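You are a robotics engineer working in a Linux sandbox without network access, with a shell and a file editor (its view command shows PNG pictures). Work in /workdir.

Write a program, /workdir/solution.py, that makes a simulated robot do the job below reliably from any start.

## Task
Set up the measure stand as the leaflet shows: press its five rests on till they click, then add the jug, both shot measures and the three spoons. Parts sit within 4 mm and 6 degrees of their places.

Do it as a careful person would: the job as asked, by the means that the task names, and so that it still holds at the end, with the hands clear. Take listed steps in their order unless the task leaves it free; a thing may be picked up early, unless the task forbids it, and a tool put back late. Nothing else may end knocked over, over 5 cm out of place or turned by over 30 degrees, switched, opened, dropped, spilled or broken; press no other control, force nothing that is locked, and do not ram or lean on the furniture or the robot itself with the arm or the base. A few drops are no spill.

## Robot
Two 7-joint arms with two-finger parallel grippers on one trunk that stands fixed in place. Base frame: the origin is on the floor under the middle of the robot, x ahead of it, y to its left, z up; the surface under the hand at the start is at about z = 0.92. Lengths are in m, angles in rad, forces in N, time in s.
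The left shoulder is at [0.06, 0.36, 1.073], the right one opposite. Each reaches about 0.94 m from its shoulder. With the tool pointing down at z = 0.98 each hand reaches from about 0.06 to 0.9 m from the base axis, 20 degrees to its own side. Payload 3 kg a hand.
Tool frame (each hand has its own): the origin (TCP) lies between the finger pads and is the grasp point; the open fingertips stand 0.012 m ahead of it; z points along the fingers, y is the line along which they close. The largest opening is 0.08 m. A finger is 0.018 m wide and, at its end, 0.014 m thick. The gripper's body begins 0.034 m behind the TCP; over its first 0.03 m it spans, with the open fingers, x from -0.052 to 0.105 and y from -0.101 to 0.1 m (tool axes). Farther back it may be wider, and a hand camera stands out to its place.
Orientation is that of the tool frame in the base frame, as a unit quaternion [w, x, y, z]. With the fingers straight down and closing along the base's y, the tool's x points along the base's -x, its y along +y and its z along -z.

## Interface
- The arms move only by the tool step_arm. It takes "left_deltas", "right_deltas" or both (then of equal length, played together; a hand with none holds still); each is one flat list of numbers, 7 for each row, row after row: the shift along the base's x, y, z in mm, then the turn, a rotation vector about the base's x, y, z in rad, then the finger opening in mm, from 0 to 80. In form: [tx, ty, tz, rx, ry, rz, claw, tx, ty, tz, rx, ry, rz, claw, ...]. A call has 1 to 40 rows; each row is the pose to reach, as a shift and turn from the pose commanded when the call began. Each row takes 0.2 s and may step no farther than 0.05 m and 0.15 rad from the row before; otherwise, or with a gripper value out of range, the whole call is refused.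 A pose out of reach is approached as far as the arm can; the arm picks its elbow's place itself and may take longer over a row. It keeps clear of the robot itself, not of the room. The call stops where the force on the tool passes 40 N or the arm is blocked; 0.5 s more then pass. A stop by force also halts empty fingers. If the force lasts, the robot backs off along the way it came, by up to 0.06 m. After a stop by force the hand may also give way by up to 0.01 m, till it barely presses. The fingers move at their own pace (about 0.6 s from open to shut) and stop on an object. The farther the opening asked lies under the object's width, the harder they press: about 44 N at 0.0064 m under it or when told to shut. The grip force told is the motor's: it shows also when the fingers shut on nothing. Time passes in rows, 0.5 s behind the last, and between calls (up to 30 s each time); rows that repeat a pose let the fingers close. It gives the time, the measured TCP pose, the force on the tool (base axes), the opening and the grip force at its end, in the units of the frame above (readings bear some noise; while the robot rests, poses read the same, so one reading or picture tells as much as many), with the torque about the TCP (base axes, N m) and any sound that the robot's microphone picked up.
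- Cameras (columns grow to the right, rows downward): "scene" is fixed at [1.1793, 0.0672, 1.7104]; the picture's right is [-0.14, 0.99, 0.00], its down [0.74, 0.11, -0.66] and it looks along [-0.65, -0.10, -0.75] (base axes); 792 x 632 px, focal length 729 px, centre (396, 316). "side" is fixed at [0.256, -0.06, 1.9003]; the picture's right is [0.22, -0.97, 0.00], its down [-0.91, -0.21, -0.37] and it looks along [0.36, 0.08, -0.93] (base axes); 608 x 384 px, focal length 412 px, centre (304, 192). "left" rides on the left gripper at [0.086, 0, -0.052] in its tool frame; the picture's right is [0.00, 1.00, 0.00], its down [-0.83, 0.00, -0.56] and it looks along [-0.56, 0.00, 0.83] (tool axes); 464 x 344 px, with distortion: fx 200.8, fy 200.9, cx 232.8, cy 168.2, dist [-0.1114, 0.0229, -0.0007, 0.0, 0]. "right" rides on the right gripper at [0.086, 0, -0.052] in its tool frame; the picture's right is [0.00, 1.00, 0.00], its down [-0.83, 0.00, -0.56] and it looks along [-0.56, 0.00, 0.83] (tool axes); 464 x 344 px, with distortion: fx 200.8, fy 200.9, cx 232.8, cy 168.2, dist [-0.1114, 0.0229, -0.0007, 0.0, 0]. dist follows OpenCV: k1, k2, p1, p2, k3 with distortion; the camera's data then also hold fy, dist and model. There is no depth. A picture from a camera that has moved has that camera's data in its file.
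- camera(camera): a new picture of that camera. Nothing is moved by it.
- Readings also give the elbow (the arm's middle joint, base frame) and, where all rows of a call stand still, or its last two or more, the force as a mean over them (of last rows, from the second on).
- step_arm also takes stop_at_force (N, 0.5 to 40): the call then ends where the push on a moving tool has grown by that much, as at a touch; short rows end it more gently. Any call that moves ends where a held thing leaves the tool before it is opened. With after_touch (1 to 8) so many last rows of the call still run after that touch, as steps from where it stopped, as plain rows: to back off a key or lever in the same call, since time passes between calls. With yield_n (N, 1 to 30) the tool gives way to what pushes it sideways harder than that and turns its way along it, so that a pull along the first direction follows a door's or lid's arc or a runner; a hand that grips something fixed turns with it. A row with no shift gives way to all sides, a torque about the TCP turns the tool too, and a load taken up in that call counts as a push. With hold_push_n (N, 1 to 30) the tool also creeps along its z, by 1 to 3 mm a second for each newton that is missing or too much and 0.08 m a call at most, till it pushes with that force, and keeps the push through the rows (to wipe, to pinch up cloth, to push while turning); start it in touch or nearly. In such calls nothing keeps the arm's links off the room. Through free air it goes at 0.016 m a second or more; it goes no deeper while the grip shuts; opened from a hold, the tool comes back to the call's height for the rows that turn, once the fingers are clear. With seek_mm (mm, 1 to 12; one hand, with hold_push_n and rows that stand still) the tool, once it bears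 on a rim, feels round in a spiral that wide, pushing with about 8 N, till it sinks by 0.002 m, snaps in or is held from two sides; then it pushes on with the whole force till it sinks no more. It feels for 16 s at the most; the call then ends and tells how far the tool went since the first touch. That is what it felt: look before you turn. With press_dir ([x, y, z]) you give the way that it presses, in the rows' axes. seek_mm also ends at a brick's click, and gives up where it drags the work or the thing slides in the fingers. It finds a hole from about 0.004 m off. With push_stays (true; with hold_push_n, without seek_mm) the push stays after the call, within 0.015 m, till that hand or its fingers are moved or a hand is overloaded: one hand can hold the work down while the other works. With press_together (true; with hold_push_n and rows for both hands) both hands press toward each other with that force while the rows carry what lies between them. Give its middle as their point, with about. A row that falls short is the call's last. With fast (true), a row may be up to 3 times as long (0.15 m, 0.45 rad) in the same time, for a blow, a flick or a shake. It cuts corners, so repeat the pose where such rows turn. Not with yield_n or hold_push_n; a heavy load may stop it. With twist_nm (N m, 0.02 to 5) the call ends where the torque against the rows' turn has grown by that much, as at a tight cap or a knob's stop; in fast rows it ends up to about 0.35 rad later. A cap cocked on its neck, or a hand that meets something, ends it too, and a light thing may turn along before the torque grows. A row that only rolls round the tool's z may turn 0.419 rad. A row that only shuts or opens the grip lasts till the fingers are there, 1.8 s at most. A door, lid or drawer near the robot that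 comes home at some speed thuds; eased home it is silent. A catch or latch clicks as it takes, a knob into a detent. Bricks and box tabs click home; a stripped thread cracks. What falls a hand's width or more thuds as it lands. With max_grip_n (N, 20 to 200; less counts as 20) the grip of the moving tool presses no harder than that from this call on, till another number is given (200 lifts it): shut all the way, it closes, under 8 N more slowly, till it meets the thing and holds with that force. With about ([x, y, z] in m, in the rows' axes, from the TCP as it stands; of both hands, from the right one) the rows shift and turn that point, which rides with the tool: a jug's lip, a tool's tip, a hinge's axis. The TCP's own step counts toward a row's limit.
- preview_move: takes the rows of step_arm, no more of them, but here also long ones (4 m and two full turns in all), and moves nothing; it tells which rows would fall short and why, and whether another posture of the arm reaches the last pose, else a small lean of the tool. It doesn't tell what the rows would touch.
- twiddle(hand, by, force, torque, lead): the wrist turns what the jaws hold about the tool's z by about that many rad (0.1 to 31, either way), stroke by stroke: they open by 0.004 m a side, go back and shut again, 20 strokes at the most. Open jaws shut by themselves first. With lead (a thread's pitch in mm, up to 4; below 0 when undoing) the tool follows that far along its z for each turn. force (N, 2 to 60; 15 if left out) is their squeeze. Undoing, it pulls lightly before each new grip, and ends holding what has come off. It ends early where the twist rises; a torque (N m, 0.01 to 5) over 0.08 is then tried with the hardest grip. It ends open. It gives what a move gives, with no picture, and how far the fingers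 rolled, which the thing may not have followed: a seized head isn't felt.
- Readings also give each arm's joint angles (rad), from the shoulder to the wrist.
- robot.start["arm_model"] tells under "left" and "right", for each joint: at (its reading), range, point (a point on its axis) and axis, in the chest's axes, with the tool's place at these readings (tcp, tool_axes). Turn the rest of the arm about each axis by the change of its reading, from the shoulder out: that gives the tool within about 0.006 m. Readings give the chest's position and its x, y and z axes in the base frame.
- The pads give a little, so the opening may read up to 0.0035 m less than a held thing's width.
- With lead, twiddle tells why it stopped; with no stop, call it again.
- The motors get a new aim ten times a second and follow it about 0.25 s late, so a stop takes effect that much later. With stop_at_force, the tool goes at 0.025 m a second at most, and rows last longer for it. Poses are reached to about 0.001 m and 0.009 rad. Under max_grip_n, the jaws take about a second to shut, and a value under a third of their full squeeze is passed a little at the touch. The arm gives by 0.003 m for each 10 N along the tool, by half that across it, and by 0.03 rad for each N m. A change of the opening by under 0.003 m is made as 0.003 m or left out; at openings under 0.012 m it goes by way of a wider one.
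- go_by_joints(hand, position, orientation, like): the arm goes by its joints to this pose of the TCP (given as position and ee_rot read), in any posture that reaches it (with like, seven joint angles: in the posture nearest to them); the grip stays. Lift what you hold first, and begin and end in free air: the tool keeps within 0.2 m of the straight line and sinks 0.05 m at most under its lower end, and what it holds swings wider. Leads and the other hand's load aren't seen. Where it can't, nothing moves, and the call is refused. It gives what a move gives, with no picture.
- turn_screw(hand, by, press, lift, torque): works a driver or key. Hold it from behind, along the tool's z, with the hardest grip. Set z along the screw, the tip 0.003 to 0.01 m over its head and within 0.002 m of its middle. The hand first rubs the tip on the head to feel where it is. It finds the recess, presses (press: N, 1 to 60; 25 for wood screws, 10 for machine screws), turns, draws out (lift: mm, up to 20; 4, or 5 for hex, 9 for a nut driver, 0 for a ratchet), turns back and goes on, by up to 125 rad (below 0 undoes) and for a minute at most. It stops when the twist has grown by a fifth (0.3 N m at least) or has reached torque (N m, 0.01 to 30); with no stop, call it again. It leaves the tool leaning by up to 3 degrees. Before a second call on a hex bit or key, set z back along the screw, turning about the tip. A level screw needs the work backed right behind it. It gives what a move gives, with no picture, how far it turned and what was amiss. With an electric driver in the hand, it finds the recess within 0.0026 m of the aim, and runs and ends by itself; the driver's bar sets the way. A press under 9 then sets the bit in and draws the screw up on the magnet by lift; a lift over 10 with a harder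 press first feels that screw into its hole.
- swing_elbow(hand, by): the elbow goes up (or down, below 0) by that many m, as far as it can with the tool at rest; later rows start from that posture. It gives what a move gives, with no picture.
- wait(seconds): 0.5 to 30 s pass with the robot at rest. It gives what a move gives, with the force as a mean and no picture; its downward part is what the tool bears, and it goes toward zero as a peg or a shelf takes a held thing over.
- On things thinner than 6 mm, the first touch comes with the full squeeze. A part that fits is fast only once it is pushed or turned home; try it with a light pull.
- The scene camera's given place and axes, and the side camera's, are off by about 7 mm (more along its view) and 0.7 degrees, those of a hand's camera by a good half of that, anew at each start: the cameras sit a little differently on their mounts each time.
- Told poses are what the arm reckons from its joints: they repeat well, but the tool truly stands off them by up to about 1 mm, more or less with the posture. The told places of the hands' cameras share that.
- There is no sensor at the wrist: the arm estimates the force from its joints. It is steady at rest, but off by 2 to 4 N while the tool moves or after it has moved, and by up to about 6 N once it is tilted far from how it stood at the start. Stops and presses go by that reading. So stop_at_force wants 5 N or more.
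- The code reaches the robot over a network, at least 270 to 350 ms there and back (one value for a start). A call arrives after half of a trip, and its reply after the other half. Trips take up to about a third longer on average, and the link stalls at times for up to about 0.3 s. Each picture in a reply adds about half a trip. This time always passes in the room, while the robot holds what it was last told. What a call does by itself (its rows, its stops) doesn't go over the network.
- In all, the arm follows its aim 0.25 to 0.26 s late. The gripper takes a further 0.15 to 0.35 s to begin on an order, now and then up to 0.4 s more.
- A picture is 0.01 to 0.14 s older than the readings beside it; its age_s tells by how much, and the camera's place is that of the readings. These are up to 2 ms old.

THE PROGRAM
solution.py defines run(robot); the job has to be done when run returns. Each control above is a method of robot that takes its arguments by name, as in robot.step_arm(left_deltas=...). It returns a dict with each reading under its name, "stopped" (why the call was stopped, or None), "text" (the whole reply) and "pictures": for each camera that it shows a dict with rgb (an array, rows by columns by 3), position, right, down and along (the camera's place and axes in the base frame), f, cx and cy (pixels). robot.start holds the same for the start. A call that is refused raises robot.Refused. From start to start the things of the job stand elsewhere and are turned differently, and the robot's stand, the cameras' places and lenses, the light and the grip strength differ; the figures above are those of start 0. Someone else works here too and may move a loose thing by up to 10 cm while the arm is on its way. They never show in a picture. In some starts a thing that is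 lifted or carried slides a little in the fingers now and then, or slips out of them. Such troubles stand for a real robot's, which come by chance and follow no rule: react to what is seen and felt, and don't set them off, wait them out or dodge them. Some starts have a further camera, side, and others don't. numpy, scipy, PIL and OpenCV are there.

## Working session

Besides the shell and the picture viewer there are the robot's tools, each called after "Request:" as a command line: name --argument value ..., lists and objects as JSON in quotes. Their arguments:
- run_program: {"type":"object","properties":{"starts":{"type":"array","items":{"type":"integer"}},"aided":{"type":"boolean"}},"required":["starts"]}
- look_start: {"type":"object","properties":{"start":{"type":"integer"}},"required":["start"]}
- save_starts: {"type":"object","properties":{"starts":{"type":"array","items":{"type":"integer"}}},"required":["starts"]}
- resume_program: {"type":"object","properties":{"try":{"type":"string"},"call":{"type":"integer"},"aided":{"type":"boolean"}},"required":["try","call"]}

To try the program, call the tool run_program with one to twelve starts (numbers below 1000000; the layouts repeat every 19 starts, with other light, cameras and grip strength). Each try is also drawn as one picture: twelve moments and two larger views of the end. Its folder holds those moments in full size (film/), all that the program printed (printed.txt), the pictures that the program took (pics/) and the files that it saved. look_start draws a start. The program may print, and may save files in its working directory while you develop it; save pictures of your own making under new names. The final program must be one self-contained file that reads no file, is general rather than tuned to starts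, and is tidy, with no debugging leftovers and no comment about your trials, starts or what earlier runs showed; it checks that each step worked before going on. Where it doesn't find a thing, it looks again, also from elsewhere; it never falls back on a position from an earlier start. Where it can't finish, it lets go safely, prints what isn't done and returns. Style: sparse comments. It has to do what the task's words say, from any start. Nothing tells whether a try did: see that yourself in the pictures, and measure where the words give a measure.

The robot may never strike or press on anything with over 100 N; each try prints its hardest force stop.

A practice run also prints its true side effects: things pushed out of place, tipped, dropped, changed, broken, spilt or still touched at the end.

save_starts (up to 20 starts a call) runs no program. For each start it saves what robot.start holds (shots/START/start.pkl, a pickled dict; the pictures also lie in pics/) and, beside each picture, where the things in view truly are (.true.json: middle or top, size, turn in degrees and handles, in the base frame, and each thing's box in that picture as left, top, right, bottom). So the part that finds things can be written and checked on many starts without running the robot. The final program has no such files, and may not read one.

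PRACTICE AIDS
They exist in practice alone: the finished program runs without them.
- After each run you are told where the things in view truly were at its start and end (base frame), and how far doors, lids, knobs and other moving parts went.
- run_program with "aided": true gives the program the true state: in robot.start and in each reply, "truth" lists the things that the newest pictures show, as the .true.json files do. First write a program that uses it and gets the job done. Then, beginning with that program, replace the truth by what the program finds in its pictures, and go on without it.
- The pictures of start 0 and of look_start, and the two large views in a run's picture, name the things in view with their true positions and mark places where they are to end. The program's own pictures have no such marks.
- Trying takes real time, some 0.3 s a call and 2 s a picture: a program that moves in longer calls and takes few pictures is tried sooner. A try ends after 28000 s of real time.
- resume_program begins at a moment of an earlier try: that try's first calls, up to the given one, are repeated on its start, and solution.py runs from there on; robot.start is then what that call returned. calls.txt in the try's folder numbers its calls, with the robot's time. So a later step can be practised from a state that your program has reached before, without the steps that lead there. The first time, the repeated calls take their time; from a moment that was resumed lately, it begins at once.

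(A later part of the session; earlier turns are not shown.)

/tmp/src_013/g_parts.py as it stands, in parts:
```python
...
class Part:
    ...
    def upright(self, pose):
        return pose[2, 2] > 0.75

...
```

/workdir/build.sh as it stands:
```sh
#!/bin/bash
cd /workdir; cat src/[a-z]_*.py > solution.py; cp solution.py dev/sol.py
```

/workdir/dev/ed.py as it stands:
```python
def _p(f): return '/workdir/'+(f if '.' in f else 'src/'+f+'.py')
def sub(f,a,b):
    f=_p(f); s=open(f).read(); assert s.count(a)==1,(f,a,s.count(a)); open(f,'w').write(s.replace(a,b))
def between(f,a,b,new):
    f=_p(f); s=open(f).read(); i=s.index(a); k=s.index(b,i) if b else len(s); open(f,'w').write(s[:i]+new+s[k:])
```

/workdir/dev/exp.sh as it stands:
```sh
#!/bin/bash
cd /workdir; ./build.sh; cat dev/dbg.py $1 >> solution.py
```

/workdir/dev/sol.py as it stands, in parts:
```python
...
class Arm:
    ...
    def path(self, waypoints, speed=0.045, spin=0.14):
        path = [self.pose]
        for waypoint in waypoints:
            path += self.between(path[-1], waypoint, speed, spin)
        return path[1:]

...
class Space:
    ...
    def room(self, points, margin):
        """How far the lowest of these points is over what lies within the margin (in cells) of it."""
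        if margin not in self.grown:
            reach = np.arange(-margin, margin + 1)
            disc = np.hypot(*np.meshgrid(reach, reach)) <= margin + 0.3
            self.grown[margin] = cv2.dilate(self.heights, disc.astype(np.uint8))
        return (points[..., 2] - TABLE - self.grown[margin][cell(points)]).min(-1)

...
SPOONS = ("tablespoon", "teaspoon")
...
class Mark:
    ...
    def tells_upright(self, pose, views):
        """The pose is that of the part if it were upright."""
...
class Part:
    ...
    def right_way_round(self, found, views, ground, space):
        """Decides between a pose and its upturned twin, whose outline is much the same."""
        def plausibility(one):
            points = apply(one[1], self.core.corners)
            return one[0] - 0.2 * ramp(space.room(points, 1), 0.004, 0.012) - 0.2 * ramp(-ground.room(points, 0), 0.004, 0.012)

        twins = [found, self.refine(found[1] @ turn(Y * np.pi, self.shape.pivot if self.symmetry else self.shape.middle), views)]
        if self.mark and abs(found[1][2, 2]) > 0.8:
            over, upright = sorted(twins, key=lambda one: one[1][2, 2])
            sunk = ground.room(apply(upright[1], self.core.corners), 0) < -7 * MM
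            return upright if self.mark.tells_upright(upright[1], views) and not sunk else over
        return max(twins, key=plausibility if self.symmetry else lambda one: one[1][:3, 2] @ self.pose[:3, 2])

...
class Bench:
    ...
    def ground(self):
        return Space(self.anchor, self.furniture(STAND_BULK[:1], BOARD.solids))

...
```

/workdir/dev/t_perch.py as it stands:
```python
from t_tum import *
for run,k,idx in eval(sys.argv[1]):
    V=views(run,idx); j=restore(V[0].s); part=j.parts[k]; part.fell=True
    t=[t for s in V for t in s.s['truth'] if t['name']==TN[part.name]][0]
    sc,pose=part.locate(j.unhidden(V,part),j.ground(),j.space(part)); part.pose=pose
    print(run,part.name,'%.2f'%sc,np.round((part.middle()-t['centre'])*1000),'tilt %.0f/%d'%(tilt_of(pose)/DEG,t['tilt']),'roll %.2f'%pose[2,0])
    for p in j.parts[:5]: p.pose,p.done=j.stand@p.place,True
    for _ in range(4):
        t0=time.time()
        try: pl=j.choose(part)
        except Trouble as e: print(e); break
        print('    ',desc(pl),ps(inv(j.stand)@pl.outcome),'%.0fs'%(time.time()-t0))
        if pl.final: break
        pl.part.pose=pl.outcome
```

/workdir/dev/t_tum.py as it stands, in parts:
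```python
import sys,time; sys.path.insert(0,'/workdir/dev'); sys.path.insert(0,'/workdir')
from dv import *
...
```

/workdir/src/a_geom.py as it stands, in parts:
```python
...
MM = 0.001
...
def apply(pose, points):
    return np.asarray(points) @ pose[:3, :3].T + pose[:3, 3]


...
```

```bash
cd /workdir && export OMP_NUM_THREADS=1 && cat > /tmp/e3.py <<'EOF'
import sys; sys.path.insert(0,'/workdir/dev')
from ed import *
sub('g_parts','''            sunk = ground.room(apply(upright[1], self.core.corners), 0) < -7 * MM
            return upright if self.mark.tells_upright(upright[1], views) and not sunk else over
''','''            height = ground.room(apply(upright[1], self.core.corners), 0)
            if self.name in SPOONS and abs(height) < 5 * MM:
                return upright
            return upright if height > -7 * MM and self.mark.tells_upright(upright[1], views) else over
''')
EOF
python3 /tmp/e3.py && ./build.sh && python3 dev/t_perch.py "[('022_start103',6,[163,164,165]),('022_start109',6,[140,141,142]),('022_start111',6,[150,151,152])]"; cat src/a_geom.py src/c_vision.py src/d_find.py
```

```text
022_start103 teaspoon 0.71 [ 1.  1. -0.] tilt 9/9 roll -0.03
     DRAGr(0.5) [-103.2  -18.8    0.9] yaw 1.1 tilt 9.4 14s
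     teaspoon Fr(2.2 w14 l3>6 r0) [  -9.8 -135.    30.2] yaw 0.0 tilt 0.0 0s
022_start109 teaspoon 0.73 [-0. -0.  0.] tilt 9/9 roll 0.04
     teaspoon Fr(1.6 w14 l4>11 r0) [  -9.8 -135.    30.2] yaw 0.0 tilt 0.0 0s
022_start111 teaspoon 0.71 [-0. -0. -0.] tilt 19/27 roll 0.30
     teaspoon Ml(2.7 w1 l9>0 r17) [-317.4   24.5    0.8] yaw 4.1 tilt 9.1 2s
     teaspoon Fr(2.1 w14 l3>6 r0) [  -9.8 -135.    30.2] yaw 0.0 tilt 0.0 0s
"""Sets up the measure stand as its leaflet shows.

Parts are found by fitting their shapes to the hand cameras' pictures. Poses are 4x4 matrices in
the base frame; a part's origin is the middle of its underside, with z up.
"""
import copy
import dataclasses
import itertools

import cv2
import numpy as np
from scipy.ndimage import maximum_filter1d
from scipy.spatial import ConvexHull
from scipy.spatial.transform import Rotation

MM = 0.001
DEG = np.pi / 180
X, Y, Z = np.eye(3)
DOWN = np.diag([-1.0, 1, -1, 1])
HANDS = ("right", "left")


class Trouble(Exception):
    """A step did not work; the scene has to be looked at again."""


# ---------------------------------------------------------------- geometry

def first(item):
    return item[0]


def unit(v):
    return v / np.maximum(np.linalg.norm(v, axis=-1, keepdims=True), 1e-12)


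def shift(*xyz):
    pose = np.eye(4)
    pose[:3, 3] = xyz[0] if len(xyz) == 1 else xyz
    return pose


def turn(vector, about=None):
    pose = np.eye(4)
    pose[:3, :3] = cv2.Rodrigues(np.asarray(vector, float))[0]
    if about is not None:
        pose[:3, 3] = about - pose[:3, :3] @ about
    return pose


def inv(pose):
    out = np.eye(4)
    out[:3, :3] = pose[:3, :3].T
    out[:3, 3] = -out[:3, :3] @ pose[:3, 3]
    return out


def apply(pose, points):
    return np.asarray(points) @ pose[:3, :3].T + pose[:3, 3]


def offset(a, b):
    """The turn and the shift, in base axes, that lead from pose a to pose b."""
    return np.r_[Rotation.from_matrix(b[:3, :3] @ a[:3, :3].T).as_rotvec(), b[:3, 3] - a[:3, 3]]


def nudge(pose, step):
    return shift(step[3:]) @ turn(step[:3], pose[:3, 3]) @ pose


def distance(a, b):
    step = offset(a, b)
    return np.linalg.norm(step[3:]), np.linalg.norm(step[:3])


def wrap(angle, period=2 * np.pi):
    return (angle + period / 2) % period - period / 2


def yaw_of(pose):
    return np.arctan2(pose[..., 1, 0] - pose[..., 0, 1], pose[..., 0, 0] + pose[..., 1, 1])


def tilt_of(pose):
    return np.arccos(np.clip(pose[..., 2, 2], -1, 1))


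def swing(a, b):
    """The least turn that takes direction a to direction b."""
    axis = np.cross(a, b)
    return turn(unit(axis) * np.arctan2(np.linalg.norm(axis), a @ b))


def directions(spacing):
    """Unit vectors spread evenly, about this angle apart."""
    n = int(4 * np.pi / spacing ** 2)
    z, angle = np.linspace(1, -1, n), np.arange(n) * np.pi * (3 - np.sqrt(5))
    return np.c_[np.sqrt(1 - z * z) * np.cos(angle), np.sqrt(1 - z * z) * np.sin(angle), z]


def disc(radius, step, levels=(0,)):
    """Shifts on a grid within a level circle, at each of these heights."""
    ticks = np.arange(-int(radius / step + 0.01), int(radius / step + 0.01) + 1) * step
    return np.array([(x, y, z) for x in ticks for y in ticks for z in levels if np.hypot(x, y) <= radius * 1.2])


def box(xs, ys, zs):
    return np.array(list(itertools.product(xs, ys, zs)), float) * MM


def circle(r, z, x=0, y=0, ry=None, n=36):
    a = np.arange(n) * 2 * np.pi / n
    return np.c_[x + r * np.cos(a), y + (ry or r) * np.sin(a), np.full(n, z)] * MM


def lathe(profile, x=0, y=0, n=36):
    return np.vstack([circle(r, z, x, y, n=n) for r, z in profile])


# ---------------------------------------------------------------- pictures

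FOCAL, MIDDLE, SIZE = 200.0, np.array([260.0, 182.0]), (520, 364)
TABLE = 0.92
AREA, CELL, GRID = np.array([[0.15, -0.75], [1.05, 0.85]]), 2 * MM, (450, 800)


class View:
    """A hand camera's picture, undistorted and white-balanced."""

    def __init__(self, picture, hand, tool, gap, mounts):
        self.hand, self.tool, self.gap, self.mounts = hand, tool, gap, mounts
        axes = np.c_[picture["right"], picture["down"], picture["along"]]
        self.told = shift(picture["position"])
        self.told[:3, :3] = Rotation.from_matrix(axes).as_matrix()
        lens = np.array([[picture["f"], 0, picture["cx"]],
                         [0, picture.get("fy", picture["f"]), picture["cy"]], [0, 0, 1]])
        ideal = np.array([[FOCAL, 0, MIDDLE[0]], [0, FOCAL, MIDDLE[1]], [0, 0, 1]])
        u, v = cv2.initUndistortRectifyMap(lens, np.array(picture.get("dist", [0.0] * 5), float),
                                           None, ideal, SIZE, cv2.CV_32F)
        rgb = np.ascontiguousarray(picture["rgb"], np.float32)
        rgb = cv2.remap(rgb, u, v, cv2.INTER_CUBIC, borderMode=cv2.BORDER_REPLICATE)
        rows, columns = picture["rgb"].shape[:2]
        self.framed = (u > 2) & (u < columns - 3) & (v > 2) & (v < rows - 3)
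        self.framed[[0, -1]] = self.framed[:, [0, -1]] = False
        self.framed[int(MIDDLE[1] + 0.72 * FOCAL):] = False
        self.clear = self.framed & ~grow(self.cover([apply(tool, solid) for solid in finger_solids(gap)]), 3)
        self.rgb, self.cache = np.clip(rgb, 0, 255) / self._white(rgb), {}

    def without(self, solids, outlines=(), colour=None):
        """The view less what these solids cover, the edges of these (shape, pose) pairs and what has this colour."""
        lines = grow(self.tone(colour) > 0.5, 1) if colour else np.zeros(SIZE[::-1], bool)
        for shape, pose in outlines:
            u, v = np.round(Contour(shape, pose, self, 1.0).uv).astype(int).T
            lines[v, u] = True
        view = copy.copy(self)
        view.cache = {}
        view.clear = self.clear & ~grow(self.cover(solids), 2) & ~grow(lines, 1)
        return view

    def _white(self, rgb):
        pixels = rgb[::3, ::3][self.clear[::3, ::3]]
        pale = pixels[pixels.min(1) >= np.percentile(pixels.min(1), 70)]
        return np.maximum(np.median(pale, 0), 30).astype(np.float32)

    @property
    def pose(self):
        return self.told @ self.mounts[self.hand]

    def project(self, points):
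        seen = apply(inv(self.pose), points)
        return FOCAL * seen[..., :2] / np.maximum(seen[..., 2:], 0.005) + MIDDLE

    def cover(self, solids):
        mask = np.zeros(SIZE[::-1], np.uint8)
        for solid in solids:
            if apply(inv(self.pose), solid)[:, 2].min() > 0.005:
                hull = cv2.convexHull(np.clip(self.project(solid), -4000, 4000).astype(np.float32))
                cv2.fillConvexPoly(mask, np.round(hull * 8).astype(np.int32), 1, shift=3)
        return mask > 0

    def from_above(self, image, height):
        """An image laid out on a level plane, and how much it counts there."""
        camera = inv(self.pose)
        lens = np.array([[FOCAL, 0, MIDDLE[0]], [0, FOCAL, MIDDLE[1]], [0, 0, 1]])
        plane = lens @ np.c_[camera[:3, 1] * CELL, camera[:3, 0] * CELL, apply(camera, [*AREA[0], height])]
        rays = np.dstack([*np.meshgrid(*(np.arange(n) for n in SIZE)), np.ones(SIZE[::-1])]) @ np.linalg.inv(lens).T
        weight = (ramp(-unit(rays) @ self.pose[2, :3], 0.5, 0.75) * self.clear).astype(np.float32)
        return [cv2.warpPerspective(a, plane, GRID[::-1], flags=cv2.INTER_LINEAR | cv2.WARP_INVERSE_MAP)
                for a in (image, weight)]

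    def tone(self, colour):
        """How well each pixel has this colour, from 0 to 1."""
        if colour not in self.cache:
            r, g, b = cv2.GaussianBlur(self.rgb, (0, 0), 0.7).transpose(2, 0, 1)
            self.cache[colour] = COLOURS[colour](r, g, b).astype(np.float32)
        return self.cache[colour]

    def slope(self, colour):
        """A tone's gradient (with no colour, the edges of any kind) and whether the pixel is clear."""
        if ("slope", colour) not in self.cache:
            if colour:
                field = np.dstack(gradient(self.tone(colour), 1.2)) * 3.5
            else:
                field = edge_field(self.rgb)
            self.cache["slope", colour] = np.dstack([field * self.clear[..., None], self.clear]).astype(np.float32)
        return self.cache["slope", colour]


def grow(mask, pixels):
    return cv2.dilate(mask.astype(np.uint8), np.ones((2 * pixels + 1, 2 * pixels + 1), np.uint8)) > 0


def gradient(image, blur):
    image = cv2.GaussianBlur(image, (0, 0), blur)
    return [cv2.Sobel(image, -1, *d, scale=0.125) for d in ((1, 0), (0, 1))]


def edge_field(rgb):
    """Edges of either sign, as vectors of twice their normal's angle."""
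    gx, gy = gradient(rgb, 0.6)
    mean = np.full((1, 3), 1 / 3, np.float32)
    along, across = cv2.transform(gx * gx - gy * gy, mean), cv2.transform(2 * gx * gy, mean)
    field = np.dstack([along, across]) / (cv2.magnitude(along, across) + 0.025 ** 2)[..., None]
    return cv2.GaussianBlur(field, (0, 0), 0.7)


def ramp(value, zero, one):
    return np.clip((value - zero) / (one - zero), 0, 1)


COLOURS = {
    "dark": lambda r, g, b: 3 * (1 - r),
    "black": lambda r, g, b: ramp(g, 0.55, 0.38) * ramp((r + 0.05) / (b + 0.05), 1.33, 1.16),
    "brass": lambda r, g, b: ramp((g - b) / (r + 0.05), 0.255, 0.34) * ramp(r - b, 0.1, 0.2),
    "glitter": lambda r, g, b: ramp(np.sqrt(np.abs(cv2.cornerMinEigenVal(np.ascontiguousarray(g), 3))), 0.004, 0.02),
    "walnut": lambda r, g, b: ramp((r + 0.02) / (g + 0.02), 1.12, 1.25) * ramp(g, 0.65, 0.5),
    "beech": lambda r, g, b: ramp((r + 0.02) / (b + 0.02), 1.3, 1.5) * ramp(g, 0.35, 0.5),
}


def pick(image, uv):
    """The pixels nearest to these places."""
    u = np.clip((uv[..., 0] + 0.5).astype(np.int32), 0, SIZE[0] - 1)
    v = np.clip((uv[..., 1] + 0.5).astype(np.int32), 0, SIZE[1] - 1)
    return image[v, u]


def sample(image, uv):
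    uv = uv.astype(np.float32)
    return cv2.remap(image, uv[..., 0], uv[..., 1], cv2.INTER_LINEAR)


class Contour:
    """Where a shape's edges should be in a view: points, pixels and outward normals."""

    def __init__(self, shape, pose, view, spacing=3.0, masked=True):
        camera = view.pose
        relative = inv(camera) @ pose
        points, tangents, signs = shape.edges(relative, spacing / FOCAL)
        seen, tangents = apply(relative, points), tangents @ relative[:3, :3].T
        depth = np.maximum(seen[:, 2:], 0.005)
        flat = seen[:, :2] / depth
        along = unit(tangents[:, :2] - flat * tangents[:, 2:])
        normal = np.c_[along[:, 1], -along[:, 0]]
        uv = FOCAL * flat + MIDDLE
        keep = pick(view.clear if masked else view.framed, uv) & (seen[:, 2] > 0.02)
        self.uv, self.normal, self.signs, self.seen, self.points = uv, normal, signs, seen, apply(camera, seen)
        self.pull_seen = FOCAL * np.c_[normal, -(normal * flat).sum(1)] / depth
        self.pull = self.pull_seen @ camera[:3, :3].T
        self.keep(keep)

    def keep(self, which):
        for name, values in list(vars(self).items()):
            setattr(self, name, values[which])

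    def search(self, view, reach, colour=None):
        """How far out along each normal the picture's edge lies (px), and how clear it is."""
        steps = np.arange(-reach - 1.5, reach + 1.6, 0.5)
        line = self.uv[:, None] + steps[:, None] * self.normal[:, None]
        side = self.normal[:, None, ::-1] * [1, -1]
        image = view.tone(colour) if colour else view.rgb
        profile = sum(sample(image, line + k * side) for k in (-1, 0, 1)) / 3
        change = profile[:, :-2] - profile[:, 2:]
        edge = change * self.signs[:, None] * 0.3 if colour else np.sqrt((change ** 2).mean(2))
        edge = np.maximum(edge, 0) * pick(view.clear, line[:, 1:-1])
        before, peak, after = edge[:, :-2], edge[:, 1:-1], edge[:, 2:]
        strength = peak / (peak + 0.04) * (peak > before) * (peak >= after) * (peak > 0.012)
        best = np.argmax(strength * np.exp(-0.7 * (steps[2:-2] / reach) ** 2), 1)
        at = np.arange(len(best)), best
        bend = np.minimum(before[at] - 2 * peak[at] + after[at], -1e-6)
        return steps[2:-2][best] + np.clip(0.25 * (before[at] - after[at]) / bend, -0.3, 0.3), strength[at]


def spread(turns, shifts):
    return np.r_[np.broadcast_to(turns, 3) * DEG, np.broadcast_to(shifts, 3) * MM]


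def fit(shape, pose, views, slack, reaches=(4, 3, 2, 2, 1.5), colour=None, calibrate=False, prior=None, axes=np.eye(3)):
    """Moves a pose till the shape's edges lie on the pictures' edges.

    slack is how far it may stray from the prior, in these axes; with calibrate the cameras' mounts are fitted too.
    """
    prior = pose if prior is None else prior
    hands = sorted({v.hand for v in views}) if calibrate else []
    stiffness = np.diag(np.r_[slack, np.tile(spread(0.5, (4, 4, 8)), len(hands))] ** -2.0)
    both = np.kron(np.eye(2), axes)
    stiffness[:6, :6] = both @ stiffness[:6, :6] @ both.T
    for reach in reaches:
        strayed = np.concatenate([offset(prior, pose)] + [offset(np.eye(4), views[0].mounts[h]) for h in hands])
        normal, pull = stiffness.copy(), -stiffness @ strayed
        for view in views:
            contour = Contour(shape, pose, view)
            if len(contour.uv) < 4:
                continue
            gap, strength = contour.search(view, reach, colour)
            weight = strength ** 2 / (1 + (gap / (0.45 * reach)) ** 2) ** 2
            rows = np.zeros((len(gap), len(stiffness)))
            rows[:, :6] = np.c_[np.cross(contour.points - pose[:3, 3], contour.pull), contour.pull]
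            if calibrate:
                at = 6 + 6 * hands.index(view.hand)
                rows[:, at:at + 6] = -np.c_[np.cross(contour.seen, contour.pull_seen), contour.pull_seen]
            normal += (rows.T * weight) @ rows
            pull += (rows.T * weight) @ gap
        step = np.linalg.solve(normal, pull)
        pose = nudge(pose, step[:6])
        for i, hand in enumerate(hands):
            mounts = views[0].mounts
            mounts[hand] = mounts[hand] @ nudge(np.eye(4), step[6 + 6 * i:12 + 6 * i])
    return pose


# ---------------------------------------------------------------- searching

def peaks(score, apart, least, count):
    """The places on the table where a map is highest."""
    score, found = score.copy(), []
    while len(found) < count:
        _, top, _, (j, i) = cv2.minMaxLoc(score)
        if top < least:
            break
        found.append(np.array([*(AREA[0] + np.array([i, j]) * CELL), TABLE]))
        cv2.circle(score, (j, i), int(apart / CELL), -1, -1)
    return found


def colour_map(views, colour, height):
    layers = [view.from_above(view.tone(colour), height) for view in views]
    return sum(tone * weight for tone, weight in layers) / (sum(weight for _, weight in layers) + 0.2)


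def outline_map(shape, lie, views):
    """Where a shape's rim, or else its outline from above, is found in the views."""
    if lie[2, 2] > 0.7:
        path = shape.wires[0][0]
        points, tangents = (path[1:] + path[:-1]) / 2, np.diff(path, axis=0)
    else:
        points, tangents, _ = shape.edges(inv(shift(0, 0, 1) @ DOWN) @ lie, 3 * MM)
    points, tangents = apply(lie, points), tangents @ lie[:3, :3].T
    layers = [view.from_above(view.rgb, TABLE + np.median(points[:, 2])) for view in views]
    field = sum(edge_field(rgb) * weight[..., None] for rgb, weight in layers)
    field /= (sum(weight for _, weight in layers) + 0.3)[..., None]
    radii, doubled = np.hypot(points[:, 0], points[:, 1]), np.exp(-2j * np.arctan2(tangents[:, 1], tangents[:, 0]))
    # Each direction counts alike, or any long straight edge would match.
    doubled /= (np.abs(doubled - doubled[:, None]) < 0.5).sum(1)
    doubled /= np.abs(doubled).sum()
    half, best = int(radii.max() / CELL) + 2, np.zeros(GRID, np.float32)
    for yaw in np.arange(0, 2 * np.pi, 0.003 / np.clip(np.ptp(radii), 0.0001, 0.02)):
        cells = np.round(apply(turn(Z * yaw), points)[:, :2] / CELL).astype(int) + half
        kernel = np.zeros((2 * half + 1, 2 * half + 1), complex)
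        np.add.at(kernel, tuple(cells.T), doubled * np.exp(-2j * yaw))
        best = np.maximum(best, cv2.filter2D(field[..., 0], -1, kernel.real) + cv2.filter2D(field[..., 1], -1, kernel.imag))
    return best


def sweep(shape, poses, views, slides=np.zeros((1, 3))):
    """Tries each pose with these shifts; gives (score, pose) at its best place, best first."""
    ranked = []
    for pose in poses:
        total, count = np.zeros(len(slides)), np.full(len(slides), 10.0)
        for view in views:
            contour = Contour(shape, pose, view, 4.0, masked=False)
            if shape.colour:
                contour.keep(contour.signs != 0)
            if len(contour.uv) < 4:
                continue
            seen = contour.seen.astype(np.float32) + (slides @ view.pose[:3, :3]).astype(np.float32)[:, None]
            uv = FOCAL * seen[..., :2] / np.maximum(seen[..., 2:], 0.005) + MIDDLE.astype(np.float32)
            field = cv2.remap(view.slope(shape.colour), uv, None, cv2.INTER_NEAREST)
            nx, ny = contour.normal.T.astype(np.float32)
            if shape.colour:
                value = np.clip(-(field[..., 0] * nx + field[..., 1] * ny) * contour.signs, -1, 0.8)
            else:
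                value = field[..., 0] * (nx * nx - ny * ny) + field[..., 1] * (2 * nx * ny)
            total += value.sum(1)
            count += (field[..., 2].sum(1) + len(nx)) / 2
        best = np.argmax(total / count)
        ranked.append((total[best] / count[best], shift(slides[best]) @ pose))
    return sorted(ranked, key=first, reverse=True)


def agreement(shape, pose, views):
    """The share of a shape's edges that the pictures show, less where its colour is missing."""
    found = count = 0
    for view in views:
        contour = Contour(shape, pose, view)
        if shape.colour:
            contour.keep(contour.signs != 0)
        if len(contour.uv) < 4:
            continue
        gap, strength = contour.search(view, 1.5)
        value = ramp(strength, 0.25, 0.55) * np.exp(-(gap / 1.2) ** 2)
        if shape.colour == "glitter":
            value *= pick(view.tone("glitter"), contour.uv)
        if shape.colour in ("black", "brass"):
            inside = view.cover([apply(pose, s) for s in shape.solids]) & view.clear
            beside = pick(view.tone(shape.colour), contour.uv + 2.5 * contour.normal)
            value *= (1 - 0.6 * beside) * ramp(view.tone(shape.colour)[inside].sum() / (inside.sum() + 1), 0.2, 0.65)
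        found, count = found + value.sum(), count + len(value)
    return found / (count + 10)


def find_slab(shape, colour, views):
    """A long board lying on the table, roughly crosswise."""
    size = np.ptp(shape.solids[0], axis=0)
    score = cv2.blur(colour_map(views, colour, TABLE + 0.01), (int(size[1] / CELL), int(size[0] / CELL)))
    outline, best = Shape(shape.solids, colour=colour), (0, None)
    for seed in peaks(score, 0.08, 0.25, 2):
        poses = [shift(seed) @ turn(Z * yaw * DEG) for yaw in range(-40, 41, 2)]
        best = max(best, sweep(outline, poses, views, disc(0.04, 0.004))[0], key=first)
    if best[0] < 0.2:
        return None
    slack = spread((0.05, 0.05, 3), (8, 8, 0.2))
    pose = fit(outline, best[1], views, slack, (8, 6, 4), colour)
    pose = sweep(outline, [pose @ shift(Y * along) for along in np.arange(-0.06, 0.06, 0.003)], views)[0][1]
    return fit(outline, pose, views, slack, (6, 4, 3), colour)


def fit_stand(views, calibrate):
    """Finds the stand in one hand's views; with calibrate also how that hand's camera sits on its mount."""
    mounts, hand = views[0].mounts, views[0].hand
    guesses = [pose for pose in (find_slab(STAND, "walnut", [view]) for view in views) if pose is not None]
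    prior = nudge(guesses[0], np.median([offset(guesses[0], guess) for guess in guesses], 0))
    prior[2, 3] = TABLE
    slab, slack, found = Shape(STAND.solids), spread((0.05, 0.05, 3), (10, 10, 0.7)), []
    stages = ((slab, "walnut", (16, 12, 8, 6, 4)), (slab, "dark", (8, 6, 4)), (STAND, "dark", (6, 5, 4, 3, 2, 2)))
    for mount in [shift(Z * depth * MM) for depth in (0, -8, 8)] if calibrate else [mounts[hand]]:
        mounts[hand], stand = mount, prior
        for shape, colour, reaches in stages:
            stand = fit(shape, stand, views, slack, reaches, colour, calibrate, prior)
        found.append((agreement(STAND, stand, views), stand, mounts[hand]))
    _, stand, mounts[hand] = max(found, key=first)
    stand = fit(STAND, stand, views, slack, (4, 3, 3, 2, 2, 2, 1.5, 1.5), "dark", calibrate, prior)
    return agreement(STAND, stand, views), stand
```

```bash
cd /workdir && dev/exp.sh && python3 -c "import ast;ast.parse(open('solution.py').read())"; cat dev/fin.py | head -40
```

```text
import glob,re,collections,sys,numpy as np
D=collections.defaultdict(list)
for f in sorted(sum((glob.glob('/workdir/runs/%s*/log.txt'%r) for r in sys.argv[1:]),[])):
    last={}
    for l in open(f):
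        m=re.search(r'examine (.*) [lr] #\d+ (\S+) \((\S+) (\S+) (\S+) y(\S+) t(\S+)\) err\[(.*?)\].* tt(\d+) astray (\S+) (\S+)',l)
        if m and float(m[10])<3.5 and float(m[11])<5: last[m[1]]=[float(m[k]) for k in (3,4,5,6,7,10,11,9)]+eval('['+m[8]+']')
    for k,v in last.items(): D[k].append(v)
np.set_printoptions(linewidth=200,suppress=True)
for k,v in D.items():
    v=np.array(v); print(k,len(v),'x y z yaw tilt astray ang tt err'); print('  ',v.mean(0).round(1)); print('  ',v.std(0).round(1))
```

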